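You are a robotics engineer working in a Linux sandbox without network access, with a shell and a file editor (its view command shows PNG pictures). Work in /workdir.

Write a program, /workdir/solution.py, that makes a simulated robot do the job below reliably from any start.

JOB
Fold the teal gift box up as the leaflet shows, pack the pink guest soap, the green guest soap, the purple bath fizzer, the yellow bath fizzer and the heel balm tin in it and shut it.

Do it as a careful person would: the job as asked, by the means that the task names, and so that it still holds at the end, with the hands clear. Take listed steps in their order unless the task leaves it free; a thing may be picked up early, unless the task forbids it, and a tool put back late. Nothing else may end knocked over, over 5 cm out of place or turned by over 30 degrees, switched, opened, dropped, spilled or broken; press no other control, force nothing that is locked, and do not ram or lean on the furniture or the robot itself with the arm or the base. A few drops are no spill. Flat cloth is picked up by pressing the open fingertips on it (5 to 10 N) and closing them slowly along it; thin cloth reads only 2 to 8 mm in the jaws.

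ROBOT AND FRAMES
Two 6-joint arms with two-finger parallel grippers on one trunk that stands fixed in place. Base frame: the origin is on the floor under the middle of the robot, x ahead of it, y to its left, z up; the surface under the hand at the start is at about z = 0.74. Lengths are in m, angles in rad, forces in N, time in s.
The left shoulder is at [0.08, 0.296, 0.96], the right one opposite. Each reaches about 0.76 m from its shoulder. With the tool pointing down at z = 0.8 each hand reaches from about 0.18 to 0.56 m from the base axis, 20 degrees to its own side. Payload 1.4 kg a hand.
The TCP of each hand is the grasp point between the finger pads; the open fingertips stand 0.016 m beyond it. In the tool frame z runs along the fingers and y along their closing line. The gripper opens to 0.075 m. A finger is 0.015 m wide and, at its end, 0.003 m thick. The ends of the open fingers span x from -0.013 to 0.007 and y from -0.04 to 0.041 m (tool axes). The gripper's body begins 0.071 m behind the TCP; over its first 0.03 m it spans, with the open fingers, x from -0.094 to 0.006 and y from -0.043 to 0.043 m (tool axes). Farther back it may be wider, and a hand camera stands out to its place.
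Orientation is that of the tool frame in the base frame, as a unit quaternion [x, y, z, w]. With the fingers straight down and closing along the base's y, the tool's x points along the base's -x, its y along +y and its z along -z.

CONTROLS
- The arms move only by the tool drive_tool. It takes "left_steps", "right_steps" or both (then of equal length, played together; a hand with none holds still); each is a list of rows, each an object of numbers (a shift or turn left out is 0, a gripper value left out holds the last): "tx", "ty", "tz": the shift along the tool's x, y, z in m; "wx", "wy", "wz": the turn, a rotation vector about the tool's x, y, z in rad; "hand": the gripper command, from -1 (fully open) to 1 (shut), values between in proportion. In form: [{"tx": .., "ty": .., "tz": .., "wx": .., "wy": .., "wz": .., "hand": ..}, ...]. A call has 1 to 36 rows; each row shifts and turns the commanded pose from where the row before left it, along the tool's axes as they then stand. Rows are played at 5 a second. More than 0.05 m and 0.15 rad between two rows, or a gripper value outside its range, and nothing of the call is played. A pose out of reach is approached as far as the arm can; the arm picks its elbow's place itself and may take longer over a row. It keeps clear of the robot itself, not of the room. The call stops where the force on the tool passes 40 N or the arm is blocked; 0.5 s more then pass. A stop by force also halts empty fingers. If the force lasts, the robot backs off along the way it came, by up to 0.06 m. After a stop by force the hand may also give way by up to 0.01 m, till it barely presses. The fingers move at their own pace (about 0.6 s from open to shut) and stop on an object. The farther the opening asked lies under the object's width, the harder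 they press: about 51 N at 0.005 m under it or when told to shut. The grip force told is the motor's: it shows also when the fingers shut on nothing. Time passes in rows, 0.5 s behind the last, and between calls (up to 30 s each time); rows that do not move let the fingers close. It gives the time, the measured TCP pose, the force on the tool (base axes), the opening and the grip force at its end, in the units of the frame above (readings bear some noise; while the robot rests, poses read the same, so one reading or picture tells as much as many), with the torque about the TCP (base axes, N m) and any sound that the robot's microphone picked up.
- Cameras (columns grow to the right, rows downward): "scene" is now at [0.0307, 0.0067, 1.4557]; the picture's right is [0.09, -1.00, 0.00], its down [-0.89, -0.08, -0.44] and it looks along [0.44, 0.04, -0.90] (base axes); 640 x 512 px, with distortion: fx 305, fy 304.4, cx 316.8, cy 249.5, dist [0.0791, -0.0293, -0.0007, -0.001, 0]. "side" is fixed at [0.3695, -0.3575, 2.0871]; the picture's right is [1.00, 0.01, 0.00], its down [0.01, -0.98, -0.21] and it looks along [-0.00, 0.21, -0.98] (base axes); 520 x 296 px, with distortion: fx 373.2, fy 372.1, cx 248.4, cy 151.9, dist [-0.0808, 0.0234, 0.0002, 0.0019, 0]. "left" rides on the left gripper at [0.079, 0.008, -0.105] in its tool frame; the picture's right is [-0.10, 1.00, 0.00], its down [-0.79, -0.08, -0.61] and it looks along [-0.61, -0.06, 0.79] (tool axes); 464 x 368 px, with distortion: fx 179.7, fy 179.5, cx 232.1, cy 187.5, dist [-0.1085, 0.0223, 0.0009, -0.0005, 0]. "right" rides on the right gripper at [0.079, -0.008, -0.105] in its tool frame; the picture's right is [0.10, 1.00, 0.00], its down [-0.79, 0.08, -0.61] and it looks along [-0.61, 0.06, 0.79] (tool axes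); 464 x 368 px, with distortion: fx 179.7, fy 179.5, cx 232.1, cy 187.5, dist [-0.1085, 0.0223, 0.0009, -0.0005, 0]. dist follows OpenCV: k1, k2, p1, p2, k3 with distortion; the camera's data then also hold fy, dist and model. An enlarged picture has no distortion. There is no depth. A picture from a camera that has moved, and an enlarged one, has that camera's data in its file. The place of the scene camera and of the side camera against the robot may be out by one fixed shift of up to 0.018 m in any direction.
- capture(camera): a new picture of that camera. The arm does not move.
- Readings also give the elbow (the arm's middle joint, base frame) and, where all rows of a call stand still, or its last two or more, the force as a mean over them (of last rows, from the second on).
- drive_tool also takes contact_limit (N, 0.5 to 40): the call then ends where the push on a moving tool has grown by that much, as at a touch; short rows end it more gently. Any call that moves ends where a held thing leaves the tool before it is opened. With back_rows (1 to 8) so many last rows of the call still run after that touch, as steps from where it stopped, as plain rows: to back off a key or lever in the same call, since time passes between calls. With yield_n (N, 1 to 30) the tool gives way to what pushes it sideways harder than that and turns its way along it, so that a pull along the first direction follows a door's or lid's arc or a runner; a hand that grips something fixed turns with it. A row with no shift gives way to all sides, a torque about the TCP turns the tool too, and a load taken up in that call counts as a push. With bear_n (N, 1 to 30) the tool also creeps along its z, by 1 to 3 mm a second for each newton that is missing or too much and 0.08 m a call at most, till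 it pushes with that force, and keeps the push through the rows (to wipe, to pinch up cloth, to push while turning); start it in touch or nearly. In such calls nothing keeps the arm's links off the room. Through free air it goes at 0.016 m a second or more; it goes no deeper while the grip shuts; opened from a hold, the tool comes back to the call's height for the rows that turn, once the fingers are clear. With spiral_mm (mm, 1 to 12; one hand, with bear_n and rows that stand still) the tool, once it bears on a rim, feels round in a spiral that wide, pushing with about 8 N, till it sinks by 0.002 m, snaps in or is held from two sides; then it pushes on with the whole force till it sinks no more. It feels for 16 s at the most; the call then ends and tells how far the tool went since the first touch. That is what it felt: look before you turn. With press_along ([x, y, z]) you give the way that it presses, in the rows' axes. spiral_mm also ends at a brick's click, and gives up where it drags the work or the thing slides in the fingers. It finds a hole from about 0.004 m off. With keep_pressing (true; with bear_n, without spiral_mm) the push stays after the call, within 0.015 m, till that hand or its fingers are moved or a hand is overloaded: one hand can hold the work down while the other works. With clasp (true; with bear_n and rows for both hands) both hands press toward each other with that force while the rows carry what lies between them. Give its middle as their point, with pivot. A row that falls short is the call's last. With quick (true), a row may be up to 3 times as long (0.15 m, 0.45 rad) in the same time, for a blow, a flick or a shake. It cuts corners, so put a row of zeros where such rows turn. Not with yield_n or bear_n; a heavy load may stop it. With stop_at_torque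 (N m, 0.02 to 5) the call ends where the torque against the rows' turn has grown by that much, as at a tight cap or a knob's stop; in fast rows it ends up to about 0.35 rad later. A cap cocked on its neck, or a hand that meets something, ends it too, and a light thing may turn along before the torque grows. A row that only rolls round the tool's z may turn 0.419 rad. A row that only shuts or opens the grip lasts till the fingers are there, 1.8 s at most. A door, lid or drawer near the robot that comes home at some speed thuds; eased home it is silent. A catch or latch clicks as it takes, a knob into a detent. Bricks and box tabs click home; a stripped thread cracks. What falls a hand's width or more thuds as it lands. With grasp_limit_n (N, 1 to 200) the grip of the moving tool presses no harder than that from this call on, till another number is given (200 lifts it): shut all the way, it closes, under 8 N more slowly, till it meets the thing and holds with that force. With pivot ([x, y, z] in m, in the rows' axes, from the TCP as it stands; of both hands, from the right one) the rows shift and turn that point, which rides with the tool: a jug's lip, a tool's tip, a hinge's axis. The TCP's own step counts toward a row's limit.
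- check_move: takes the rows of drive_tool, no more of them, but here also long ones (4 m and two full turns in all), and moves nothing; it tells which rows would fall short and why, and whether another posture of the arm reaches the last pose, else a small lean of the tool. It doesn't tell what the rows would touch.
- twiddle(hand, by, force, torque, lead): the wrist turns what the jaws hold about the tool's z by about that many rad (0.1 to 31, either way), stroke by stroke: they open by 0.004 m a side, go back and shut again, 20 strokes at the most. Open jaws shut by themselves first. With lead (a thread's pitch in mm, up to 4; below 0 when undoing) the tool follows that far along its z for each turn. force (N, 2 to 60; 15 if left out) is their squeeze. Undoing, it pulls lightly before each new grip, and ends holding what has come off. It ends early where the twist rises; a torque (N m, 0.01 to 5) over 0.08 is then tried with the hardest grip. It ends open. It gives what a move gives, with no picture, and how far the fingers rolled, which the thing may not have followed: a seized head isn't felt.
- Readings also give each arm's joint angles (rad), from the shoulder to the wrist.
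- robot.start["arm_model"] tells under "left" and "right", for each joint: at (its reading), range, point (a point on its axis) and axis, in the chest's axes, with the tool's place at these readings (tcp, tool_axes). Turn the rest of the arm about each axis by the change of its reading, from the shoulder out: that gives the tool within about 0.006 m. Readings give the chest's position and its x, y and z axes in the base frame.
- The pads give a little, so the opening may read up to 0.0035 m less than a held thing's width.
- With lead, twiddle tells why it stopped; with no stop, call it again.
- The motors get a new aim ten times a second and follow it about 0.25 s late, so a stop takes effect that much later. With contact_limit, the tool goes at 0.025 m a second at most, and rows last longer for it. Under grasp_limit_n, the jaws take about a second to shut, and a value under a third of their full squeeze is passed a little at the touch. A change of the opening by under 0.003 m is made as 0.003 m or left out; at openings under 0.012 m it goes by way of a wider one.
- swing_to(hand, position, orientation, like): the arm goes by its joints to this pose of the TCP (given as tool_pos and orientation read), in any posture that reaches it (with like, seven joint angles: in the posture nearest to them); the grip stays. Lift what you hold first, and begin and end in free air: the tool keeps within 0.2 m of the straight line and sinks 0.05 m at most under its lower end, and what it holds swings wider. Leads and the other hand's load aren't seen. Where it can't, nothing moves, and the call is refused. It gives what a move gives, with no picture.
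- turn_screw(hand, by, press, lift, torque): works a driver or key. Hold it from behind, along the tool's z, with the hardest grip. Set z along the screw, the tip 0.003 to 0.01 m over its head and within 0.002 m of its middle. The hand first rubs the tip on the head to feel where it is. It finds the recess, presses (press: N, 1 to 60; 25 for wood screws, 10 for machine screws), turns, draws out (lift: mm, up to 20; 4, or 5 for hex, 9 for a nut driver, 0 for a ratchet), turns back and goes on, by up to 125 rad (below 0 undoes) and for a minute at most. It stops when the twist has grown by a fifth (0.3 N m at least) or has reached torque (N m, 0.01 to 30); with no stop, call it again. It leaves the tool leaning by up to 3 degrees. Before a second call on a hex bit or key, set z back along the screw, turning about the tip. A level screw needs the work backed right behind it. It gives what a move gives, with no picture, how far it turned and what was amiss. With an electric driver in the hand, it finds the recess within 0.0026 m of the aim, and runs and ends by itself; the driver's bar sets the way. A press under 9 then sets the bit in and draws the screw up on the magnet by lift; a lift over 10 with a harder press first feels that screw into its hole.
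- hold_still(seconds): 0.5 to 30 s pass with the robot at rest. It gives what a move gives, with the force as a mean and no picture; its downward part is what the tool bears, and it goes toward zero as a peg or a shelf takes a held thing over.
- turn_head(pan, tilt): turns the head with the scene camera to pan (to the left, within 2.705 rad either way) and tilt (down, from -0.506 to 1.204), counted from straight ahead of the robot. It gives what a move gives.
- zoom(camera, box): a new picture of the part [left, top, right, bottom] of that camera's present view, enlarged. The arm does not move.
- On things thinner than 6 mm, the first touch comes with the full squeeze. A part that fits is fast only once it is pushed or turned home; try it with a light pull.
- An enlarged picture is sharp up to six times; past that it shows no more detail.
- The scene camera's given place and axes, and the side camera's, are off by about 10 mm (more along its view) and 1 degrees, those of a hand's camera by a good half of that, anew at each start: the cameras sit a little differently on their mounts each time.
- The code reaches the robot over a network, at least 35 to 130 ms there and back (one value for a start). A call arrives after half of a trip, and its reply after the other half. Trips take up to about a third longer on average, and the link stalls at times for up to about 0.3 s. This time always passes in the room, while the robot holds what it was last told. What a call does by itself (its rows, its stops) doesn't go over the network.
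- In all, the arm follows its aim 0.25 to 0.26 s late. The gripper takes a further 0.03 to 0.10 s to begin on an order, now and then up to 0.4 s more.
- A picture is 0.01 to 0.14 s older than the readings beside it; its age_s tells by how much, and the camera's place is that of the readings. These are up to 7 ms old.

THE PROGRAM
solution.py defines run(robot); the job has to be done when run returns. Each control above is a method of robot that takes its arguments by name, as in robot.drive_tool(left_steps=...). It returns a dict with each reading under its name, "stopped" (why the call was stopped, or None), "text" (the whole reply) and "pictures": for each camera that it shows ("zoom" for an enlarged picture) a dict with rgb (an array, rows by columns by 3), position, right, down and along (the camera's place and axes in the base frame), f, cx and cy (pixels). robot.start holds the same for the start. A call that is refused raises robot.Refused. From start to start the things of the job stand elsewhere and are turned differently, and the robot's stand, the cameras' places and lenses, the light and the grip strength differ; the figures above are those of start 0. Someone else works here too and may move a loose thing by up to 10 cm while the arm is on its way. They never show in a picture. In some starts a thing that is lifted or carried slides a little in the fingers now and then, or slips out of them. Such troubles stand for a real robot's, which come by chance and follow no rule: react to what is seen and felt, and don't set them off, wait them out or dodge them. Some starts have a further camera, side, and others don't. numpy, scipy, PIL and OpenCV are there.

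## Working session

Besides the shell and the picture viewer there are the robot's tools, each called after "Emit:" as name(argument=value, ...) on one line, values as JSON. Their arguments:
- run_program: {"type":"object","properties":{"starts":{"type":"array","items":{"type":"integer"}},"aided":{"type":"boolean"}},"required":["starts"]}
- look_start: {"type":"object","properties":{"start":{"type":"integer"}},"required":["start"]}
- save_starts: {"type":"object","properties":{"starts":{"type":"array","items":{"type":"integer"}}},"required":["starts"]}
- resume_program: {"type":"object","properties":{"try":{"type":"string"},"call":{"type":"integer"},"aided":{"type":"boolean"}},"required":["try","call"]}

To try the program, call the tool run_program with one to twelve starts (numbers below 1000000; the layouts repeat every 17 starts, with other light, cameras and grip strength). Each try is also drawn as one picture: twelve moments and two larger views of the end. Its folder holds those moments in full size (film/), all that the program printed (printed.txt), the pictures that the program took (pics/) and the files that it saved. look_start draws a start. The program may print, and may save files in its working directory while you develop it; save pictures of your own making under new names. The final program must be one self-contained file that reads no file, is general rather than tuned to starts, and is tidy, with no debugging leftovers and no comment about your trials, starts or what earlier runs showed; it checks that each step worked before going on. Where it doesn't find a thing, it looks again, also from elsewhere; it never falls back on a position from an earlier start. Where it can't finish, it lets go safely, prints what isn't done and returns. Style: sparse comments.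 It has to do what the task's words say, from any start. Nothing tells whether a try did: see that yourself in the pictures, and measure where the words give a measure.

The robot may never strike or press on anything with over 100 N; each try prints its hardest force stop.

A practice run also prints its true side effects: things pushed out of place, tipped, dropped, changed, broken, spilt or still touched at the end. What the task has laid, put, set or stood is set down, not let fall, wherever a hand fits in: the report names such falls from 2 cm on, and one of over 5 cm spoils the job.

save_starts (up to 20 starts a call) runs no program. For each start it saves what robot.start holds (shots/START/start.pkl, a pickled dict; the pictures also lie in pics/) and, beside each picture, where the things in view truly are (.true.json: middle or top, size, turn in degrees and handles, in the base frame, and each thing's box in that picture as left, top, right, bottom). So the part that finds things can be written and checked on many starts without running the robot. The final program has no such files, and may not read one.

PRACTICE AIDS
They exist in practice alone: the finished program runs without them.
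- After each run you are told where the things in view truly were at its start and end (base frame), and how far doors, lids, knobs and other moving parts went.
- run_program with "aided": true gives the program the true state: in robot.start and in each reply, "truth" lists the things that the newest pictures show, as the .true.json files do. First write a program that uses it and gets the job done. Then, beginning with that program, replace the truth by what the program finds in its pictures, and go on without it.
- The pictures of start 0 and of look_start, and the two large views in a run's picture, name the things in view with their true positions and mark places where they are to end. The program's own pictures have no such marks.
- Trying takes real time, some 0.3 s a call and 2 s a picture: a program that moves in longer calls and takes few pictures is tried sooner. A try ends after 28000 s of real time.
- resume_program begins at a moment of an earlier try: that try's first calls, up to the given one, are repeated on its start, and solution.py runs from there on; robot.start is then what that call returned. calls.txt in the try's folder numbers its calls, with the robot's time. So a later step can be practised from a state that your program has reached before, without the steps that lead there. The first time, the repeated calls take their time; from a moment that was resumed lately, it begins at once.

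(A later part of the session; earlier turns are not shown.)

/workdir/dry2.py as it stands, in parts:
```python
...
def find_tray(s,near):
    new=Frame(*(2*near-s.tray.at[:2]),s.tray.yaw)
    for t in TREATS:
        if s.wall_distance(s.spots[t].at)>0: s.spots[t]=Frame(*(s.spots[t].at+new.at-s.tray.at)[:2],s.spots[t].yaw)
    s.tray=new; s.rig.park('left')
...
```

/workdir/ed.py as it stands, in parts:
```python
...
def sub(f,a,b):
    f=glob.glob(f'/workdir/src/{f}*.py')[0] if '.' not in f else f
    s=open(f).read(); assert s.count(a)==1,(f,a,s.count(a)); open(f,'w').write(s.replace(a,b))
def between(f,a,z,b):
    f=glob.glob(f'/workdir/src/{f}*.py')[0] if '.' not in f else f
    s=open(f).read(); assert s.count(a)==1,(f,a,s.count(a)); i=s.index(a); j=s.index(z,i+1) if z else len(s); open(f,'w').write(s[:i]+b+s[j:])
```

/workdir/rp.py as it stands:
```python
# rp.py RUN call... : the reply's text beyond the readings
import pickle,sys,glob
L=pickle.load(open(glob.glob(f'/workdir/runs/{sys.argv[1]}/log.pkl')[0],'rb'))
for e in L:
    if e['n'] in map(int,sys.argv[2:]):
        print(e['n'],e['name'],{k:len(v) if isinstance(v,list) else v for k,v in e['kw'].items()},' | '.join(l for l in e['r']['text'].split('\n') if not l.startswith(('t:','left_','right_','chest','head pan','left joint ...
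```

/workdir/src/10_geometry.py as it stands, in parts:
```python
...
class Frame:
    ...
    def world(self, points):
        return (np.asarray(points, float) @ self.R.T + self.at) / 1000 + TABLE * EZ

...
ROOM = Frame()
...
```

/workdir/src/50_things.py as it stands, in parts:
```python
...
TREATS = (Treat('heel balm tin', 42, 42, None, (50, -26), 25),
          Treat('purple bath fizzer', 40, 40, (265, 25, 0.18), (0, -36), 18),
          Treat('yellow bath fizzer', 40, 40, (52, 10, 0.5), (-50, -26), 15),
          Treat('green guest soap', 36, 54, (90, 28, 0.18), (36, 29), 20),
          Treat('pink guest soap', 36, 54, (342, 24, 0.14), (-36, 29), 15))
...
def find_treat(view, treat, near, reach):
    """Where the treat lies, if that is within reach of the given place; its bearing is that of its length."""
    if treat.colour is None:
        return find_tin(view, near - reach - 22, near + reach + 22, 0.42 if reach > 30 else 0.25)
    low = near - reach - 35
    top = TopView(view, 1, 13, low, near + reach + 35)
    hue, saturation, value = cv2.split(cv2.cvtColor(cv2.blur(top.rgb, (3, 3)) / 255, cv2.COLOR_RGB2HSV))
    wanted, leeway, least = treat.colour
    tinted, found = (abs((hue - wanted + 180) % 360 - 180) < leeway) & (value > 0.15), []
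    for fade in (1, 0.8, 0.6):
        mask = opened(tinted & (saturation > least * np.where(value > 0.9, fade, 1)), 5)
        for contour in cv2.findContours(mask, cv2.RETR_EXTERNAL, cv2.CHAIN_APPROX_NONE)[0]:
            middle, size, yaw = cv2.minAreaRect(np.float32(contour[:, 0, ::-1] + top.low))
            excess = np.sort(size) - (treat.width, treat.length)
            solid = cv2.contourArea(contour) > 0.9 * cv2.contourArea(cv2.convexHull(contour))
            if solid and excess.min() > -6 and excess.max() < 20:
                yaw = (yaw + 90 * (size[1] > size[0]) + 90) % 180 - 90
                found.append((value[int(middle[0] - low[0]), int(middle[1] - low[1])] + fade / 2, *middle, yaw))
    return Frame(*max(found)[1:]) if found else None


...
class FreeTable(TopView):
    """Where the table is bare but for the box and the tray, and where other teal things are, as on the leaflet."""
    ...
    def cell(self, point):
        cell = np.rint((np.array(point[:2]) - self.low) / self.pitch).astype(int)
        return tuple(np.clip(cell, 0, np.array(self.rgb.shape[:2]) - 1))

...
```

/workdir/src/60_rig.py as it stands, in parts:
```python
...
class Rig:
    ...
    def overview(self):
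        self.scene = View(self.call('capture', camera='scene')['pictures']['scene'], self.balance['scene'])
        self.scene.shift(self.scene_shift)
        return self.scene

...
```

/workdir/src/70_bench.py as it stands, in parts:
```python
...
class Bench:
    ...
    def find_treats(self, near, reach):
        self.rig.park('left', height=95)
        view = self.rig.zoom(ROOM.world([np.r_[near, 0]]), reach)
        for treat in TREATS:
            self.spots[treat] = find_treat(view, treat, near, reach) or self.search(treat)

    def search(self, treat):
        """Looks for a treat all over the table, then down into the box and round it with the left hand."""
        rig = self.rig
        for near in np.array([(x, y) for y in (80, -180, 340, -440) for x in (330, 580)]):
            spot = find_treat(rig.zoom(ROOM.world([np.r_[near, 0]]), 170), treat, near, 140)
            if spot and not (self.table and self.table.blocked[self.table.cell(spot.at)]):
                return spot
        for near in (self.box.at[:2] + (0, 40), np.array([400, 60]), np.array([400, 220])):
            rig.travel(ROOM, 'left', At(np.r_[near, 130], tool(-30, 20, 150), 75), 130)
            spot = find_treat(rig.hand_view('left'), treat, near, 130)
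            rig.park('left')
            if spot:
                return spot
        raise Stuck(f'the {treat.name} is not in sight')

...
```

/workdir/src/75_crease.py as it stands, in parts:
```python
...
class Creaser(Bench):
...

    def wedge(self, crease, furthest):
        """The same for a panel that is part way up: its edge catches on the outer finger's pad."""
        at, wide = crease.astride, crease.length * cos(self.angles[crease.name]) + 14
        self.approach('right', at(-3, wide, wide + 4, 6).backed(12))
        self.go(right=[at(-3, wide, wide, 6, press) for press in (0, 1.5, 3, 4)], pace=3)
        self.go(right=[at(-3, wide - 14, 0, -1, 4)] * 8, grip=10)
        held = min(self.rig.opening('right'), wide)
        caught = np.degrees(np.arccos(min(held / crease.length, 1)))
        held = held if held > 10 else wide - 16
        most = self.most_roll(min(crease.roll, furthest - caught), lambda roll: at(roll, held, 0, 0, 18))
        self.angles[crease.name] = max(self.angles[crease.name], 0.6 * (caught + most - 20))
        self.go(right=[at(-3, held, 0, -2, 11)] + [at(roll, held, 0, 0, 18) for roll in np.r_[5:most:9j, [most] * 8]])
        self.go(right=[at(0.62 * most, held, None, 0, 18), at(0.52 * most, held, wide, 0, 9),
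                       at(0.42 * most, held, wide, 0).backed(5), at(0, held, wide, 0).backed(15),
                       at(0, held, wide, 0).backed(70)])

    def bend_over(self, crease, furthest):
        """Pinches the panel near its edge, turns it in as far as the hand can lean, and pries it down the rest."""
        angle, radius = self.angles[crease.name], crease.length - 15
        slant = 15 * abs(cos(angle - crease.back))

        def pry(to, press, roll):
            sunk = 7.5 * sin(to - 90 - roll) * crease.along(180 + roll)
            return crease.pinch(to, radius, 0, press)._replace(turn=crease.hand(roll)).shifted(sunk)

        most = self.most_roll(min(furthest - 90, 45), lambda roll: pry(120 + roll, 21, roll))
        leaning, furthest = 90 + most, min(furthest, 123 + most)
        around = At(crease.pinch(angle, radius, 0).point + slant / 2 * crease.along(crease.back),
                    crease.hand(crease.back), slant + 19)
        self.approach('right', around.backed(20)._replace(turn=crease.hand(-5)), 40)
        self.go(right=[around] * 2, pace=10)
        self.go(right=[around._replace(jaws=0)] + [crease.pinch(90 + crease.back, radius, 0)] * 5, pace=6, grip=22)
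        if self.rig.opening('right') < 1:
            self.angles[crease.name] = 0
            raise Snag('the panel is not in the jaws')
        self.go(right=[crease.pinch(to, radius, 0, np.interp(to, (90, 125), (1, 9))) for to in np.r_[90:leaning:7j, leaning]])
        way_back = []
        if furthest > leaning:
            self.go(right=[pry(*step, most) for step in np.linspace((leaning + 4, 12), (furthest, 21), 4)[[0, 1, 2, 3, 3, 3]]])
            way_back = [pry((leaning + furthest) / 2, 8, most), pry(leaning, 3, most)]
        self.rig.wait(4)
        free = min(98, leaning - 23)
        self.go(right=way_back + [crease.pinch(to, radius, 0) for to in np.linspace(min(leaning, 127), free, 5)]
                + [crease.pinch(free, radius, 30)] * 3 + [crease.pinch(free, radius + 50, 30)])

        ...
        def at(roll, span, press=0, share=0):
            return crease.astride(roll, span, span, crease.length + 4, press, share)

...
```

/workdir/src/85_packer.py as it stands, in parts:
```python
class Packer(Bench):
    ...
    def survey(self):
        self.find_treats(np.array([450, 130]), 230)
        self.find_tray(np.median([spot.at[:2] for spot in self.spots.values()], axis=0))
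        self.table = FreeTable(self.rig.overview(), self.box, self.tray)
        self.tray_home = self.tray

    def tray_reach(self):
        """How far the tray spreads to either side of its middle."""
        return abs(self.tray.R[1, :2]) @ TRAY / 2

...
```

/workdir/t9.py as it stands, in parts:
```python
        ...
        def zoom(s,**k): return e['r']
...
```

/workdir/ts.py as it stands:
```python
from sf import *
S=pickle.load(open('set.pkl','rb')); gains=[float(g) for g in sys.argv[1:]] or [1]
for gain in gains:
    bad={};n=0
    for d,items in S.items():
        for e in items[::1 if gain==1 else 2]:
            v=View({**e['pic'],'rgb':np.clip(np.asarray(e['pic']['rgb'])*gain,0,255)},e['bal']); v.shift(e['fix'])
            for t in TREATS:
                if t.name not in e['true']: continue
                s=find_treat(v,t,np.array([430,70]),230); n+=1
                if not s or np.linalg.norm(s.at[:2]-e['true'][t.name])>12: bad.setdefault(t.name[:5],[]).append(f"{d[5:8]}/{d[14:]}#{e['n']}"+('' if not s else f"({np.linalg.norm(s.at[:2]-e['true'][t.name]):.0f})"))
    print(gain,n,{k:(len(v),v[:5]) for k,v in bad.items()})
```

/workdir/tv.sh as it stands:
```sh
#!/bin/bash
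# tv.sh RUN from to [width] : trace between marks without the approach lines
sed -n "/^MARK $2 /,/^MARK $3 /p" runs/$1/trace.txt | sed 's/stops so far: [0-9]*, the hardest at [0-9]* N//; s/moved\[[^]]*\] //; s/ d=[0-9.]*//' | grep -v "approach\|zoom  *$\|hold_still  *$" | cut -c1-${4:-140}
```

```bash
cd /workdir; python - <<'E'
from ed import *
sub('50',"for fade in (1, 0.8, 0.6):","for fade in (1, 0.8, 0.6, 0.45):")
sub('70',"if spot and not (self.table and self.table.blocked[self.table.cell(spot.at)]):","if spot and not self.table.blocked[self.table.cell(spot.at)]:")
between('85',"        self.find_treats(np.array([450, 130]), 230)","    def tray_reach",'''        near = np.array([450, 130])
        view = self.rig.zoom(ROOM.world([np.r_[near, 0]]), 230)
        seen = [spot.at[:2] for treat in TREATS if (spot := find_treat(view, treat, near, 230))]
        self.find_tray(np.median(seen or [near], axis=0))
        self.tray_home = self.tray
        self.table = FreeTable(self.rig.overview(), self.box, self.tray)
        self.find_treats(self.tray.at[:2], 150)

''')
s=open('src/75_crease.py').read()
i=s.index('    def wedge'); j=s.index('    def bend_over')
s=s[:i]+s[i:j].replace('at(-3,','at(0,')+s[j:]
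open('src/75_crease.py','w').write(s)
E
./build.sh; python dry2.py 5 2>&1 | tail -3 | cut -c1-300; python t9.py 2>&1 | cut -c1-200 | tail -3; ./build.sh final
```

```text
lift:ns48>44 wedge:ns48>42 bend_over:ns45>35 bend_over:nw45>37 5 536,50,5 759s 
start5 [3. 0. 0.] [109. 100.  96.] [109. 100.  95.] [530.  25.   0.] 5.0 [472. 118.   0.] [(-30, 26), (-30, 18), (-30, 18), (7, 22), (8, 18)] 1.7s
start8 [ 2. -1.  0.] [105. 100.  96.] [103. 100.  96.] [436.  38.   0.] 1.0 [436. 110.   0.] [(-30, 26), (-30, 18), (-30, 18), (5, 22), (4, 18)] 1.3s
start9 [ 3. -1.  0.] [101. 100. 100.] [101. 100. 100.] [516. 226.   0.] -1.0 [472. 110.   0.] [(-30, 26), (-30, 18), (-30, 18), (0, 22), (2, 18)] 2.1s
```

Emit:
run_program(starts=[102,104,106,113])

```text
start 102: the program ran to its end; ended at 1062 s after 562 calls; force stops 0; side effects: none; picture: runs/093_start102/film.png
truly, at the start (base frame, m): teal gift box middle [0.372, -0.137, 0.741], turned 171.0 degrees; pink guest soap middle [0.31, 0.22, 0.753], turned -87.0 degrees; teal gift box inside top [0.372, -0.139, 0.743], turned 171.0 degrees; green guest soap middle [0.392, 0.138, 0.753], turned -87.0 degrees; purple bath fizzer middle [0.31, 0.138, 0.753], turned -90.0 degrees; yellow bath fizzer middle [0.392, 0.22, 0.753], turned -90.0 degrees; heel balm tin middle [0.472, 0.18, 0.753], turned -90.0 degrees; teal gift box right front ear middle [0.273, -0.012, 0.741], turned to -0.0 degrees (shut 90.0, open 0.0); teal gift box right side middle [0.256, -0.118, 0.741], turned to 0.0 degrees (shut 90.0, open 0.0); soap tray middle [0.39, 0.18, 0.745], turned -90.0 degrees; teal gift box front wall middle [0.389, -0.031, 0.741], turned to -0.0 degrees (shut 90.0, open 0.0); teal gift box wall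 top middle [0.393, -0.002, 0.741], turned to -0.0 degrees (shut 90.0, open 0.0); teal gift box inner wall middle [0.398, 0.026, 0.741], turned to -0.0 degrees (shut 90.0, open 0.0); teal gift box right back ear middle [0.239, -0.224, 0.741], turned to 0.0 degrees (shut 90.0, open 0.0); teal gift box back wall middle [0.355, -0.243, 0.741], turned to -0.0 degrees (shut 90.0, open 0.0); teal gift box left front ear middle [0.504, -0.049, 0.741], turned to -0.0 degrees (shut 90.0, open 0.0)
truly, at the end (base frame, m): teal gift box middle [0.396, -0.095, 0.741], turned -178.0 degrees; pink guest soap middle [0.362, -0.069, 0.752], turned -87.0 degrees; teal gift box inside top [0.396, -0.096, 0.743], turned -178.0 degrees; green guest soap middle [0.432, -0.067, 0.752], turned -88.0 degrees; purple bath fizzer middle [0.397, -0.132, 0.752], turned -89.0 degrees; yellow bath fizzer middle [0.344, -0.121, 0.752], turned -88.0 degrees; heel balm tin middle [0.447, -0.12, 0.752], turned -88.0 degrees; soap tray middle [0.39, 0.18, 0.745], turned -90.0 degrees; yellow t-shirt middle [0.659, 0.4, 0.782], its own corners (two of the hem, then the upper outer ends) [[0.659, 0.473, 0.745], [0.673, 0.4, 0.745], [0.566, 0.346, 0.745], [0.744, 0.449, 0.745]], the middle of its top edge [0.65, 0.32, 0.751], 19% lying open; small washing basket middle [0.66, 0.4, 0.782], turned -180.0 degrees; teal gift box wall top middle [0.394, -0.016, 0.793], turned to 88.9 degrees (shut 90.0, open 0.0); teal gift box front wall middle [0.394, -0.013, 0.767], turned to 89.4 degrees (shut 90.0, open 0.0); teal gift box inner wall middle [0.394, -0.02, 0.768], turned to 90.3 degrees (shut 90.0, open 0.0); teal gift box lid flap middle [0.394, -0.024, 0.765], turned to 85.0 degrees (shut 90.0, open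 0.0); teal gift box right back ear middle [0.335, -0.175, 0.767], turned to 89.5 degrees (shut 90.0, open 0.0); teal gift box left front ear middle [0.456, -0.014, 0.767], turned to 89.6 degrees (shut 90.0, open 0.0)
truly, parts that move: teal gift box right front ear turns from 90 (shut) to 0 (open) degrees: -0 at the start, -21 to 149 on the way, 89.6 at the end; teal gift box right side turns from 90 (shut) to 0 (open) degrees: 0 at the start, 0 to 145.6 on the way, 89.7 at the end; teal gift box front wall turns from 90 (shut) to 0 (open) degrees: -0 at the start, -0.1 to 90.8 on the way, 89.4 at the end; teal gift box wall top turns from 90 (shut) to 0 (open) degrees: -0 at the start, -0.2 to 98.3 on the way, 88.9 at the end; teal gift box inner wall turns from 90 (shut) to 0 (open) degrees: -0 at the start, -0 to 108.1 on the way, 90.3 at the end; teal gift box right back ear turns from 90 (shut) to 0 (open) degrees: 0 at the start, -21.3 to 148.5 on the way, 89.5 at the end; teal gift box back wall turns from 90 (shut) to 0 (open) degrees: -0 at the start, -1.3 to 90.5 on the way, 87.7 at the end; teal gift box left front ear turns from 90 (shut) to 0 (open) degrees: -0 at the start, -16.3 to 148.8 on the way, 89.6 at the end
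The box is folded, packed and shut.

start 104: the program ran to its end; ended at 1084 s after 568 calls; force stops 1, the hardest at 40 N; side effects: none; picture: runs/093_start104/film.png
truly, at the start (base frame, m): teal gift box middle [0.42, -0.166, 0.741], turned 170.0 degrees; pink guest soap middle [0.31, 0.17, 0.753], turned -87.0 degrees; teal gift box inside top [0.42, -0.167, 0.743], turned 170.0 degrees; green guest soap middle [0.392, 0.088, 0.753], turned -87.0 degrees; purple bath fizzer middle [0.31, 0.088, 0.753], turned -90.0 degrees; yellow bath fizzer middle [0.392, 0.17, 0.753], turned -90.0 degrees; heel balm tin middle [0.472, 0.13, 0.753], turned -90.0 degrees; soap tray middle [0.39, 0.13, 0.745], turned -90.0 degrees; teal gift box right side middle [0.305, -0.144, 0.741], turned to 0.0 degrees (shut 90.0, open 0.0); teal gift box right front ear middle [0.325, -0.039, 0.741], turned to -0.0 degrees (shut 90.0, open 0.0); teal gift box right back ear middle [0.286, -0.249, 0.741], turned to 0.0 degrees (shut 90.0, open 0.0); teal gift box inner wall middle [0.45, -0.004, 0.741], turned to -0.0 degrees (shut 90.0, open 0.0); teal gift box front wall middle [0.44, -0.06, 0.741], turned to -0.0 degrees (shut 90.0, open 0.0); teal gift box wall top middle [0.445, -0.032, 0.741], turned to -0.0 degrees (shut 90.0, open 0.0); teal gift box back wall middle [0.401, -0.271, 0.741], turned to -0.0 degrees (shut 90.0, open 0.0); teal gift box right lid wing middle [0.276, -0.355, 0.741], turned to 0.0 degrees (shut 90.0, open 0.0)
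truly, at the end (base frame, m): teal gift box middle [0.391, -0.083, 0.741], turned -179.0 degrees; pink guest soap middle [0.355, -0.056, 0.752], turned -88.0 degrees; teal gift box inside top [0.391, -0.085, 0.743], turned -179.0 degrees; green guest soap middle [0.425, -0.055, 0.752], turned -88.0 degrees; purple bath fizzer middle [0.391, -0.118, 0.752], turned -89.0 degrees; yellow bath fizzer middle [0.342, -0.109, 0.752], turned -86.0 degrees; heel balm tin middle [0.441, -0.106, 0.752], turned -86.0 degrees; soap tray middle [0.39, 0.13, 0.745], turned -90.0 degrees; teal gift box wall top middle [0.39, -0.005, 0.793], turned to 88.6 degrees (shut 90.0, open 0.0); teal gift box right front ear middle [0.327, -0.006, 0.767], turned to 89.6 degrees (shut 90.0, open 0.0); yellow t-shirt middle [0.659, 0.35, 0.782], its own corners (two of the hem, then the upper outer ends) [[0.659, 0.423, 0.745], [0.673, 0.35, 0.745], [0.566, 0.296, 0.745], [0.744, 0.399, 0.745]], the middle of its top edge [0.65, 0.27, 0.751], 19% lying open; teal gift box front wall middle [0.39, -0.001, 0.767], turned to 89.4 degrees (shut 90.0, open 0.0); small washing basket middle [0.66, 0.35, 0.782], turned -180.0 degrees; teal gift box inner wall middle [0.39, -0.008, 0.768], turned to 90.6 degrees (shut 90.0, open 0.0); teal gift box lid flap middle [0.39, -0.013, 0.765], turned to 85.3 degrees (shut 90.0, open 0.0); teal gift box left front ear middle [0.452, -0.003, 0.767], turned to 89.6 degrees (shut 90.0, open 0.0)
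truly, parts that move: teal gift box right side turns from 90 (shut) to 0 (open) degrees: 0 at the start, 0 to 142.5 on the way, 89.6 at the end; teal gift box right front ear turns from 90 (shut) to 0 (open) degrees: -0 at the start, -11.7 to 149.5 on the way, 89.6 at the end; teal gift box right back ear turns from 90 (shut) to 0 (open) degrees: 0 at the start, -11.9 to 142.7 on the way, 89.5 at the end; teal gift box inner wall turns from 90 (shut) to 0 (open) degrees: -0 at the start, -0 to 106.5 on the way, 90.6 at the end; teal gift box front wall turns from 90 (shut) to 0 (open) degrees: -0 at the start, -0.1 to 91.6 on the way, 89.4 at the end; teal gift box wall top turns from 90 (shut) to 0 (open) degrees: -0 at the start, -0.4 to 99.1 on the way, 88.6 at the end; teal gift box back wall turns from 90 (shut) to 0 (open) degrees: -0 at the start, -0.2 to 90.5 on the way, 88 at the end; teal gift box right lid wing turns from 90 (shut) to 0 (open) degrees: 0 at the start, 0 to 163.9 on the way, 94.7 at the end
The box is folded, packed and shut.

start 106: the program ran to its end; ended at 1134 s after 614 calls; force stops 1, the hardest at 40 N; side effects: none; picture: runs/093_start106/film.png
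truly, at the start (base frame, m): teal gift box middle [0.413, -0.161, 0.741], turned 170.0 degrees; pink guest soap middle [0.31, 0.17, 0.753], turned -87.0 degrees; teal gift box inside top [0.412, -0.163, 0.743], turned 170.0 degrees; green guest soap middle [0.392, 0.088, 0.753], turned -87.0 degrees; purple bath fizzer middle [0.31, 0.088, 0.753], turned -90.0 degrees; yellow bath fizzer middle [0.392, 0.17, 0.753], turned -90.0 degrees; heel balm tin middle [0.472, 0.13, 0.753], turned -90.0 degrees; soap tray middle [0.39, 0.13, 0.745], turned -90.0 degrees; teal gift box right side middle [0.297, -0.142, 0.741], turned to 0.0 degrees (shut 90.0, open 0.0); teal gift box right front ear middle [0.315, -0.036, 0.741], turned to -0.0 degrees (shut 90.0, open 0.0); teal gift box front wall middle [0.431, -0.056, 0.741], turned to -0.0 degrees (shut 90.0, open 0.0); teal gift box right back ear middle [0.279, -0.247, 0.741], turned to 0.0 degrees (shut 90.0, open 0.0); teal gift box wall top middle [0.436, -0.027, 0.741], turned to -0.0 degrees (shut 90.0, open 0.0); teal gift box inner wall middle [0.44, 0.001, 0.741], turned to -0.0 degrees (shut 90.0, open 0.0); teal gift box back wall middle [0.395, -0.267, 0.741], turned to -0.0 degrees (shut 90.0, open 0.0); teal gift box left side middle [0.528, -0.181, 0.741], turned to 0.0 degrees (shut 90.0, open 0.0)
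truly, at the end (base frame, m): teal gift box middle [0.399, -0.086, 0.741], turned 180.0 degrees; pink guest soap middle [0.364, -0.059, 0.752], turned -90.0 degrees; teal gift box inside top [0.399, -0.088, 0.743], turned 180.0 degrees; green guest soap middle [0.433, -0.059, 0.752], turned -90.0 degrees; purple bath fizzer middle [0.397, -0.122, 0.752], turned -90.0 degrees; yellow bath fizzer middle [0.346, -0.113, 0.752], turned -89.0 degrees; heel balm tin middle [0.445, -0.112, 0.752], turned -89.0 degrees; soap tray middle [0.39, 0.13, 0.745], turned -90.0 degrees; yellow t-shirt middle [0.659, 0.349, 0.782], its own corners (two of the hem, then the upper outer ends) [[0.659, 0.423, 0.745], [0.673, 0.35, 0.745], [0.566, 0.296, 0.745], [0.744, 0.399, 0.745]], the middle of its top edge [0.65, 0.27, 0.751], 19% lying open; small washing basket middle [0.66, 0.35, 0.782], turned 180.0 degrees; teal gift box wall top middle [0.399, -0.008, 0.793], turned to 87.6 degrees (shut 90.0, open 0.0); teal gift box right front ear middle [0.337, -0.007, 0.767], turned to 89.6 degrees (shut 90.0, open 0.0); teal gift box front wall middle [0.399, -0.004, 0.767], turned to 89.4 degrees (shut 90.0, open 0.0); teal gift box inner wall middle [0.399, -0.011, 0.768], turned to 91.5 degrees (shut 90.0, open 0.0); teal gift box lid flap middle [0.399, -0.016, 0.765], turned to 85.0 degrees (shut 90.0, open 0.0); teal gift box left front ear middle [0.461, -0.008, 0.767], turned to 89.6 degrees (shut 90.0, open 0.0)
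truly, parts that move: teal gift box right side turns from 90 (shut) to 0 (open) degrees: 0 at the start, 0 to 138.3 on the way, 89.2 at the end; teal gift box right front ear turns from 90 (shut) to 0 (open) degrees: -0 at the start, -5.4 to 150.4 on the way, 89.6 at the end; teal gift box front wall turns from 90 (shut) to 0 (open) degrees: -0 at the start, -0.1 to 91.9 on the way, 89.4 at the end; teal gift box right back ear turns from 90 (shut) to 0 (open) degrees: 0 at the start, -5.6 to 148.9 on the way, 89.6 at the end; teal gift box wall top turns from 90 (shut) to 0 (open) degrees: -0 at the start, -0.4 to 91.8 on the way, 87.6 at the end; teal gift box inner wall turns from 90 (shut) to 0 (open) degrees: -0 at the start, -0 to 108.5 on the way, 91.5 at the end; teal gift box back wall turns from 90 (shut) to 0 (open) degrees: -0 at the start, -0.3 to 90.5 on the way, 87.7 at the end; teal gift box left side turns from 90 (shut) to 0 (open) degrees: 0 at the start, 0 to 141.1 on the way, 89.9 at the end
The box is folded, packed and shut.

start 113: the program ran to its end; ended at 1233 s after 702 calls; force stops 0; side effects: none; picture: runs/093_start113/film.png
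truly, at the start (base frame, m): teal gift box middle [0.413, -0.122, 0.741], turned 170.0 degrees; pink guest soap middle [0.31, 0.27, 0.753], turned -87.0 degrees; teal gift box inside top [0.412, -0.124, 0.743], turned 170.0 degrees; green guest soap middle [0.392, 0.188, 0.753], turned -87.0 degrees; purple bath fizzer middle [0.31, 0.188, 0.753], turned -90.0 degrees; yellow bath fizzer middle [0.392, 0.27, 0.753], turned -90.0 degrees; heel balm tin middle [0.472, 0.23, 0.753], turned -90.0 degrees; soap tray middle [0.39, 0.23, 0.745], turned -90.0 degrees; teal gift box right side middle [0.297, -0.103, 0.741], turned to 0.0 degrees (shut 90.0, open 0.0); teal gift box right front ear middle [0.316, 0.003, 0.741], turned to -0.0 degrees (shut 90.0, open 0.0); teal gift box front wall middle [0.431, -0.017, 0.741], turned to -0.0 degrees (shut 90.0, open 0.0); teal gift box right back ear middle [0.279, -0.208, 0.741], turned to 0.0 degrees (shut 90.0, open 0.0); teal gift box wall top middle [0.436, 0.012, 0.741], turned to -0.0 degrees (shut 90.0, open 0.0); teal gift box inner wall middle [0.441, 0.04, 0.741], turned to -0.0 degrees (shut 90.0, open 0.0); teal gift box back wall middle [0.394, -0.228, 0.741], turned to -0.0 degrees (shut 90.0, open 0.0); teal gift box right lid wing middle [0.271, -0.314, 0.741], turned to 0.0 degrees (shut 90.0, open 0.0)
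truly, at the end (base frame, m): teal gift box middle [0.403, -0.087, 0.741], turned 180.0 degrees; pink guest soap middle [0.368, -0.059, 0.752], turned -90.0 degrees; teal gift box inside top [0.403, -0.088, 0.743], turned 180.0 degrees; green guest soap middle [0.438, -0.06, 0.752], turned -90.0 degrees; purple bath fizzer middle [0.405, -0.124, 0.752], turned -88.0 degrees; yellow bath fizzer middle [0.352, -0.114, 0.752], turned -88.0 degrees; heel balm tin middle [0.449, -0.114, 0.752], turned -89.0 degrees; soap tray middle [0.39, 0.23, 0.745], turned -90.0 degrees; teal gift box right front ear middle [0.341, -0.008, 0.767], turned to 89.6 degrees (shut 90.0, open 0.0); teal gift box wall top middle [0.403, -0.008, 0.793], turned to 88.3 degrees (shut 90.0, open 0.0); yellow t-shirt middle [0.659, 0.45, 0.782], its own corners (two of the hem, then the upper outer ends) [[0.659, 0.523, 0.745], [0.673, 0.45, 0.745], [0.565, 0.396, 0.745], [0.744, 0.499, 0.745]], the middle of its top edge [0.65, 0.37, 0.751], 19% lying open; teal gift box front wall middle [0.403, -0.005, 0.767], turned to 89.4 degrees (shut 90.0, open 0.0); small washing basket middle [0.66, 0.45, 0.782], turned -180.0 degrees; teal gift box inner wall middle [0.403, -0.012, 0.768], turned to 90.9 degrees (shut 90.0, open 0.0); teal gift box lid flap middle [0.403, -0.016, 0.765], turned to 85.0 degrees (shut 90.0, open 0.0); teal gift box left front ear middle [0.465, -0.008, 0.767], turned to 89.6 degrees (shut 90.0, open 0.0)
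truly, parts that move: teal gift box right side turns from 90 (shut) to 0 (open) degrees: 0 at the start, 0 to 144.5 on the way, 89.7 at the end; teal gift box right front ear turns from 90 (shut) to 0 (open) degrees: -0 at the start, -18 to 149.9 on the way, 89.6 at the end; teal gift box front wall turns from 90 (shut) to 0 (open) degrees: -0 at the start, -0.1 to 91 on the way, 89.4 at the end; teal gift box right back ear turns from 90 (shut) to 0 (open) degrees: 0 at the start, -18.3 to 148.7 on the way, 89.5 at the end; teal gift box wall top turns from 90 (shut) to 0 (open) degrees: -0 at the start, -0.3 to 97.5 on the way, 88.3 at the end; teal gift box inner wall turns from 90 (shut) to 0 (open) degrees: -0 at the start, -0 to 107.8 on the way, 90.9 at the end; teal gift box back wall turns from 90 (shut) to 0 (open) degrees: -0 at the start, -0.7 to 90.4 on the way, 87.7 at the end; teal gift box right lid wing turns from 90 (shut) to 0 (open) degrees: 0 at the start, 0 to 172 on the way, 101.6 at the end
The box is folded, packed and shut.
```

```bash
cd /workdir; ls; ls runs | tail -8; wc -l src/*
```

```text
__pycache__
a_.py
build.sh
coll.py
dev
dry.py
dry2.py
e_.py
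ed.py
ex.sh
fr.py
hist.py
lg.py
mk.sh
mkset.py
mont.py
ov.py
pics
rp.py
runs
set.pkl
sf.py
shots
sm.py
solution.py
src
start0
t1.py
t2.py
t3.py
t4.py
t5.py
t6.py
t7.py
t8.py
t9.py
top.py
tr.py
ts.py
tv.sh
092_start5
092_start7
092_start8
092_start9
093_start102
093_start104
093_start106
093_start113
  115 src/10_geometry.py
  149 src/20_arm.py
   73 src/30_view.py
  201 src/40_box.py
  148 src/50_things.py
  188 src/60_rig.py
  169 src/70_bench.py
  143 src/75_crease.py
  316 src/80_folder.py
  150 src/85_packer.py
   38 src/90_run.py
 1690 total
```

View /workdir/runs/093_start113/film.png

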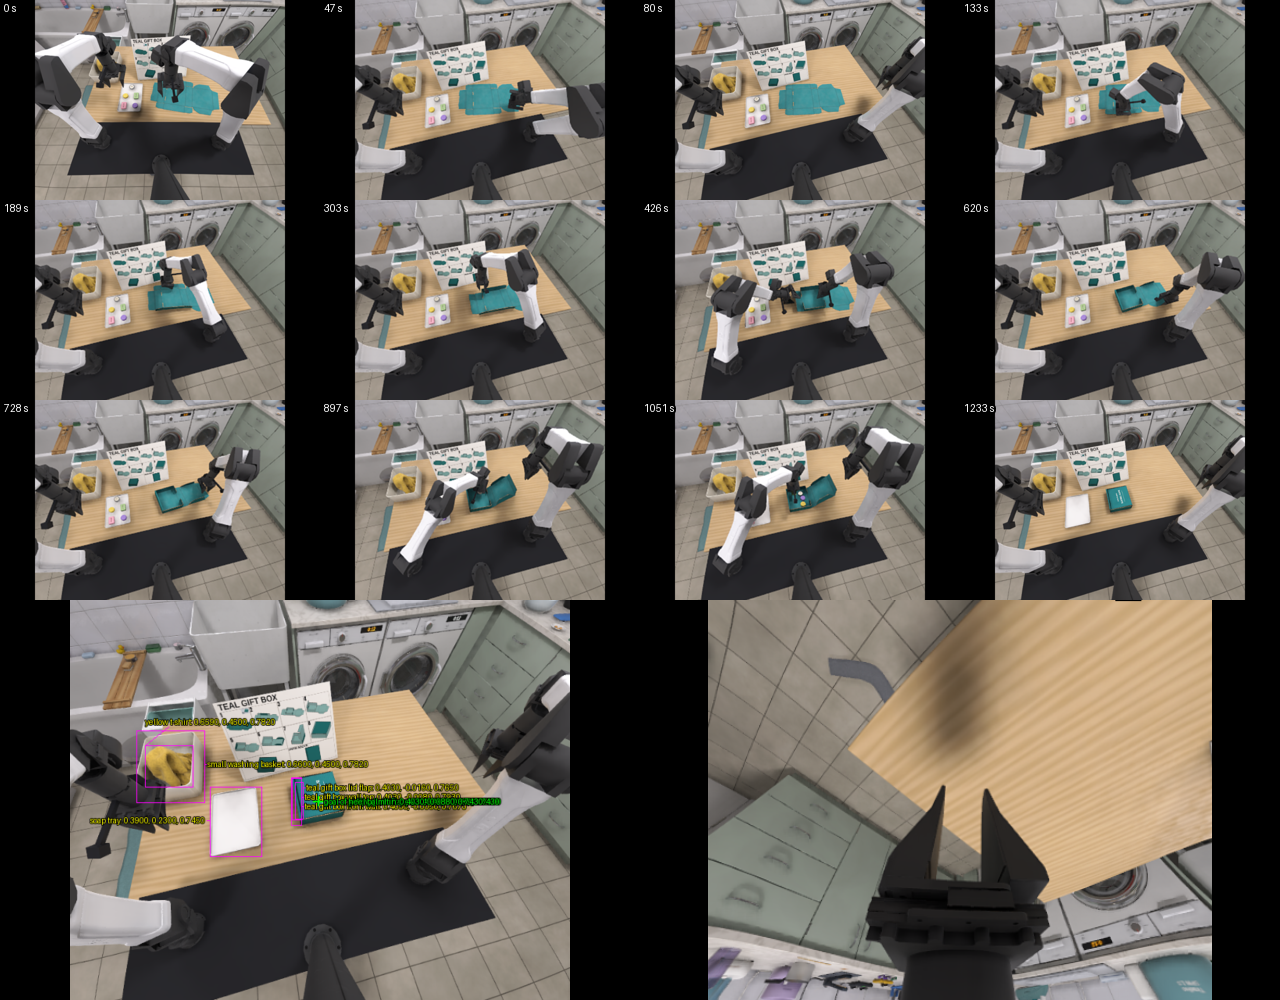

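```bash
cd /workdir; cat src/10_geometry.py src/20_arm.py src/30_view.py
```

```text
"""Folds the teal gift box, packs the five bath treats in it and shuts it.

Arms and cameras are reckoned in metres and radians, the work in millimetres and degrees. The box's
frame lies under the middle of its base, X away from the robot and Y toward the front wall."""
import re
from typing import NamedTuple

import cv2
import numpy as np
from scipy.ndimage import map_coordinates
from scipy.optimize import least_squares
from scipy.spatial.transform import Rotation as Rot

HANDS = ('left', 'right')
TABLE = 0.74
TIP = np.array([0.001, 0.0, 0.016])
EX, EY, EZ = np.eye(3)


class Snag(Exception):
    """A move did not go through; the step may be tried again."""


class Stuck(Exception):
    """The job cannot go on."""


def unit(v):
    v = np.asarray(v, float)
    return v / np.linalg.norm(v)


def cos(degrees):
    return np.cos(np.radians(degrees))


def sin(degrees):
    return np.sin(np.radians(degrees))


def turn(vector):
    return cv2.Rodrigues(np.array(vector, float))[0]


def about(axis, degrees):
    return turn(unit(axis) * np.radians(degrees))


def rotvec(R):
    return Rot.from_matrix(R).as_rotvec()


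def tool(toward=0, lean=0, camera=180):
    """A hand that points down with its camera on one bearing, then leans its fingers toward another."""
    return about([sin(toward), -cos(toward), 0], lean) @ about(EZ, camera) @ np.diag([1.0, -1.0, -1.0])


class Frame:
    """A place and bearing on the table."""

    def __init__(self, x=0.0, y=0.0, yaw=0.0):
        self.at, self.yaw, self.R = np.array([x, y, 0.0]), yaw, about(EZ, yaw)

    def world(self, points):
        return (np.asarray(points, float) @ self.R.T + self.at) / 1000 + TABLE * EZ

    def local(self, points):
        return ((points - TABLE * EZ) * 1000 - self.at) @ self.R

    def moved(self, x, y, yaw=0.0):
        return Frame(*(self.at + self.R @ [x, y, 0])[:2], self.yaw + yaw)

    def apart(self, other):
        """How far the two differ at the worst, within 150 mm of their middles."""
        return np.linalg.norm(self.at - other.at) + 150 * abs(np.radians(self.yaw - other.yaw))


ROOM = Frame()


class Chain:
    """Kinematics of one arm."""

    def __init__(self, model, chest):
        keep = [i for i, a in enumerate(model['axis']) if np.linalg.norm(a) > 0.5]
        self.keep = keep
        self.at = np.array(model['at'])[keep]
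        self.lo, self.hi = (np.array(model['range'])[keep] + (0.01, -0.01)).T
        self.points = np.array(model['point'])[keep] + chest
        self.axes = np.array([unit(model['axis'][i]) for i in keep])
        self.tcp = np.array(model['tcp']) + chest
        u, _, vt = np.linalg.svd(np.array(model['tool_axes']).T)
        self.R = u @ vt

    def forward(self, q):
        R, t = np.eye(3), np.zeros(3)
        points, axes = np.empty((6, 3)), np.empty((6, 3))
        for i in range(6):
            points[i], axes[i] = R @ self.points[i] + t, R @ self.axes[i]
            Q = cv2.Rodrigues(axes[i] * (q[i] - self.at[i]))[0]
            R, t = Q @ R, Q @ (t - points[i]) + points[i]
        return R @ self.tcp + t, R @ self.R, points, axes

    def inverse(self, p, R, q):
        q = np.array(q, float)
        for _ in range(40):
            pq, Rq, points, axes = self.forward(q)
            e = np.r_[p - pq, 0.2 * cv2.Rodrigues(R @ Rq.T)[0].ravel()]
            miss = np.linalg.norm(e)
            if miss < 1e-4:
                break
            J = np.vstack([np.cross(axes, pq - points).T, 0.2 * axes.T])
            dq = np.linalg.solve(J.T @ J + 1e-4 * np.eye(6), J.T @ e)
            q = np.clip(q + dq * min(1, 0.4 / np.abs(dq).max()), self.lo, self.hi)
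        return q, miss


class Arm(Chain):
    """One arm, with a model of how far its hand truly is from where it is read.

    The error is linear in joint offsets, a shift and lean of the arm's foot, sag under its own
    weight, link lengths, and the seat of the hand camera."""

    MASSES = np.array([1.47, 0.98, 0.47, 0.40, 0.65])
    STIFFNESS = np.array([80.0, 80.0, 80.0, 10.0, 10.0, 10.0])
    FLEX = np.array([0.0025, 0.0011, 0.0014, 0.005, 0.006, 0.003])
    BULGES = ((0.087, 0, -0.117), 0.048), ((-0.046, 0, -0.169), 0.08)
    TRUNK_CORNER = 0.148, 0.848
    OWN = 17
    strain = np.zeros(6)

    def __init__(self, name, start):
        super().__init__(start['arm_model'][name], np.array(start['chest position']))
        self.name = name
        self.shoulder = self.points[0].copy()
        self.forget()
        self.update(start)
        self.aim = self.read

    def forget(self):
        self.info = np.eye(self.OWN + 6)
        self.sum = np.zeros(self.OWN + 6)
        self.sum[11:15] = 1.0
        self.error = self.sum.copy()

    def update(self, reply):
        h = self.name
        self.read = (np.array(reply[h + '_tool_pos']), Rot.from_quat(reply[h + '_orientation']).as_matrix())
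        self.q = np.array(reply[h + '_joint angles'])[self.keep]
        self.force = np.array(reply.get(h + '_mean force', reply[h + '_contact_force']))
        self.width = reply[h + '_grip_width']

    def basis(self, q):
        p, R, P, A = self.forward(q)
        centres = np.array([(P[1] + P[2]) / 2, (P[2] + P[3]) / 2, P[4], P[5], p + R @ [-0.04, 0, -0.08]])
        weights = np.outer(self.MASSES, [0, 0, -9.81])
        load = [np.cross(centres[j - 1:] - P[j], weights[j - 1:]).sum(0) @ A[j] for j in range(1, 5)]
        J = np.vstack([np.cross(A, p - P).T, A.T])
        E = np.eye(3)
        return np.c_[0.03 * J,
                     np.vstack([E * [0.03, 0.03, 0.015], 0 * E]),
                     0.02 * np.vstack([np.cross(E, p - P[0]).T, E])[:, :2],
                     J[:, 1:5] * load * [0.0008, 0.001, 0.003, 0.003],
                     0.004 * np.vstack([np.c_[P[2] - P[1], P[3] - P[2]], np.zeros((3, 2))])]

    def offset(self, q):
        d = self.basis(q) @ self.error[:self.OWN]
        return d[:3], turn(d[3:])

    @property
    def pose(self):
        """Where the TCP truly is."""
        d, D = self.offset(self.q)
        (at, Q), (to, S) = self.forward(self.q)[:2], self.forward(self.q - self.strain)[:2]
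        return self.read[0] + d + to - at, S @ Q.T @ D @ self.read[1]

    @property
    def tip(self):
        p, R = self.pose
        return p + R @ TIP

    def aim_for(self, p, R, q, push=None, point=TIP):
        """The command that truly brings the TCP to this pose and makes the tip push with this force,
        the joint angles there and the shortfall."""
        for _ in range(2):
            d, D = self.offset(q)
            aim = p - d, D.T @ R
            q, miss = self.inverse(*aim, q)
        self.strain = np.zeros(6)
        if push is not None and np.any(push):
            at, Q, P, A = self.forward(q)
            torque = np.cross(A, at + Q @ point - P) @ push
            self.strain = torque * self.FLEX
            to, S = self.forward(q + torque / self.STIFFNESS + self.strain)[:2]
            aim = aim[0] + to - at, S @ Q.T @ aim[1]
        return aim, q, miss

    def aim_tip(self, point, R, q, push, finger):
        """The command for the fingertips, and its joint angles. Where the wrist cannot bend so far, they lean outward."""
        for lean in (*range(0, 32, 2), 0):
            S = about(np.cross(point - self.shoulder, EZ), lean) @ R
            aim, there, miss = self.aim_for(point - S @ TIP, S, q, push, TIP + finger / 1000 * EY)
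            if miss < 0.001:
                break
        return aim, there

    def reaches(self, frame, at):
        """Whether the arm gets there with some reach to spare and with the hand off the trunk."""
        R, strain = frame.R @ at.turn, self.strain
        p = frame.world(at.point) - R @ TIP
        (aim, S), q, _ = self.aim_for(p, R, self.at, frame.R @ at.push, TIP + at.finger / 1000 * EY)
        miss = self.aim_for(p + 0.015 * unit((p - self.shoulder) * (1, 1, 0)), R, q)[2]
        self.strain = strain
        return miss < 0.001 and all(np.linalg.norm(np.maximum((aim + S @ middle)[::2] - self.TRUNK_CORNER, 0)) > radius
                                    for middle, radius in self.BULGES)

    def compliance(self, point):
        p, R, P, A = self.forward(self.q)
        J = np.cross(A, p + R @ point - P).T
        return J * (1 / self.STIFFNESS + self.FLEX) @ J.T

    def step_to(self, pose):
        p, R = self.aim
        return np.r_[R.T @ (pose[0] - p), rotvec(R.T @ pose[1])]

    def row(self, step, jaws=None):
        """The row of drive_tool for this step, which from now on counts as made."""
        p, R = self.aim
        self.aim = p + R @ step[:3], R @ turn(step[3:])
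        row = dict(zip(('tx', 'ty', 'tz', 'wx', 'wy', 'wz'), map(float, step)))
        return row if jaws is None else {**row, 'hand': float(np.clip(1 - jaws / 37.5, -1, 1))}

    def camera_basis(self, view):
        p, R = self.read
        B = self.basis(self.q)
        B[:3] += np.cross(B[3:].T, view.given[0] - p).T
        return np.c_[B, np.block([[0.005 * R, 0 * R], [0 * R, 0.011 * R]])]

    def place_camera(self, view):
        view.shift(self.camera_basis(view) @ self.error)

    def learn(self, A, y, cov):
        W = np.linalg.inv(cov)
        self.info += A.T @ W @ A
        self.sum += A.T @ W @ y
        self.error = np.linalg.solve(self.info, self.sum)

    def learn_seat(self, view, pixels):
        """Takes in where the hand camera sees the tips of its own open fingers."""
        p, R = self.read
        corners = p + np.array([[0.0062, s * (self.width / 2 + 0.0013), 0.0157] for s in (-1, 1)]) @ R.T
        seat = self.camera_basis(view)
        seat[:, :self.OWN] = 0

        def seen(e):
            view.shift(seat @ e)
            return view.project(corners)[0].ravel()

        e = np.zeros(len(self.error))
        for _ in range(3):
            A = np.array([(seen(e + 0.01 * d) - seen(e)) / 0.01 for d in np.eye(len(e))]).T
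            y = pixels.ravel() - seen(e) + A @ e
            e = np.linalg.solve(A.T @ A + 0.2 * np.eye(len(e)), A.T @ y)
        self.learn(A, y, np.eye(4) * (view.f / 900) ** 2)


class View:
    """A picture and the camera that took it."""

    def __init__(self, picture, balance=1.0):
        self.rgb = np.float32(np.asarray(picture['rgb']) * balance)
        self.f, self.cx, self.cy = picture['f'], picture['cx'], picture['cy']
        self.fy = picture.get('fy', self.f)
        self.dist = np.array(picture.get('dist', np.zeros(5)), float)
        u, _, vt = np.linalg.svd(np.c_[picture['right'], picture['down'], picture['along']])
        self.given = np.array(picture['position'], float), u @ vt
        self.shift(np.zeros(6))

    def shift(self, d):
        self.moved = np.array(d)
        self.p, self.R = self.given[0] + d[:3], turn(d[3:]) @ self.given[1]

    def project(self, P):
        d = (np.atleast_2d(P) - self.p) @ self.R
        z = np.maximum(d[:, 2], 1e-3)
        x, y = d[:, 0] / z, d[:, 1] / z
        r2 = x * x + y * y
        k1, k2, p1, p2, _ = self.dist
        k = 1 + k1 * r2 + k2 * r2 * r2
        u = self.cx + self.f * (x * k + 2 * p1 * x * y + p2 * (r2 + 2 * x * x))
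        v = self.cy + self.fy * (y * k + p1 * (r2 + 2 * y * y) + 2 * p2 * x * y)
        h, w = self.rgb.shape[:2]
        return np.c_[u, v], (d[:, 2] > 0.02) & (r2 < 4) & (u > 2) & (v > 2) & (u < w - 3) & (v < h - 3)


def blueness(rgb):
    """About 0.35 on teal, 0 on grey and -0.23 on wood."""
    return (rgb[..., 2] - rgb[..., 0]) / (rgb[..., 2] + rgb[..., 0] + 10)


def is_teal(rgb):
    return (blueness(rgb) > 0.16) & (rgb[..., 1] > 1.2 * rgb[..., 0])


def is_wood(rgb):
    red, green, blue = np.moveaxis(rgb, -1, 0)
    return (abs(blueness(rgb) + 0.26) < 0.16) & (abs(green - blue - 0.68 * (red - blue)) < 0.42 * (red - blue))


def opened(mask, size):
    return cv2.morphologyEx(np.uint8(mask), cv2.MORPH_OPEN, np.ones((size, size), np.uint8))


def sample(image, uv):
    return map_coordinates(image, [uv[..., 1], uv[..., 0]], order=1, cval=0)


def fingertips(view):
    """Pixels of the two open fingertips in an enlarged hand picture, or None."""
    light = cv2.GaussianBlur(view.rgb.max(2), (0, 0), 1.0)
    h, w = light.shape
    dark = np.percentile(light, 8)
    rough = opened(light < dark + 0.35 * (np.median(light[:h // 4]) - dark), 5)
    tips = []
    for left in (0, w // 2):
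        n, labels, stats, _ = cv2.connectedComponentsWithStats(rough[:, left:left + w // 2])
        if n < 2:
            return None
        rows, cols = np.nonzero(labels == 1 + stats[1:, cv2.CC_STAT_AREA].argmax())
        top = rows.min()
        if not 12 < top < h - 20:
            return None
        u = cols[rows < top + 3].mean() + left
        v = np.arange(top - 10, top + 8, 0.25)
        line = sample(light, np.c_[np.full(len(v), u), v])
        tips.append([u, v[np.argmax(line < (line[:12].mean() + line[-12:].mean()) / 2)]])
    return np.array(tips)
```

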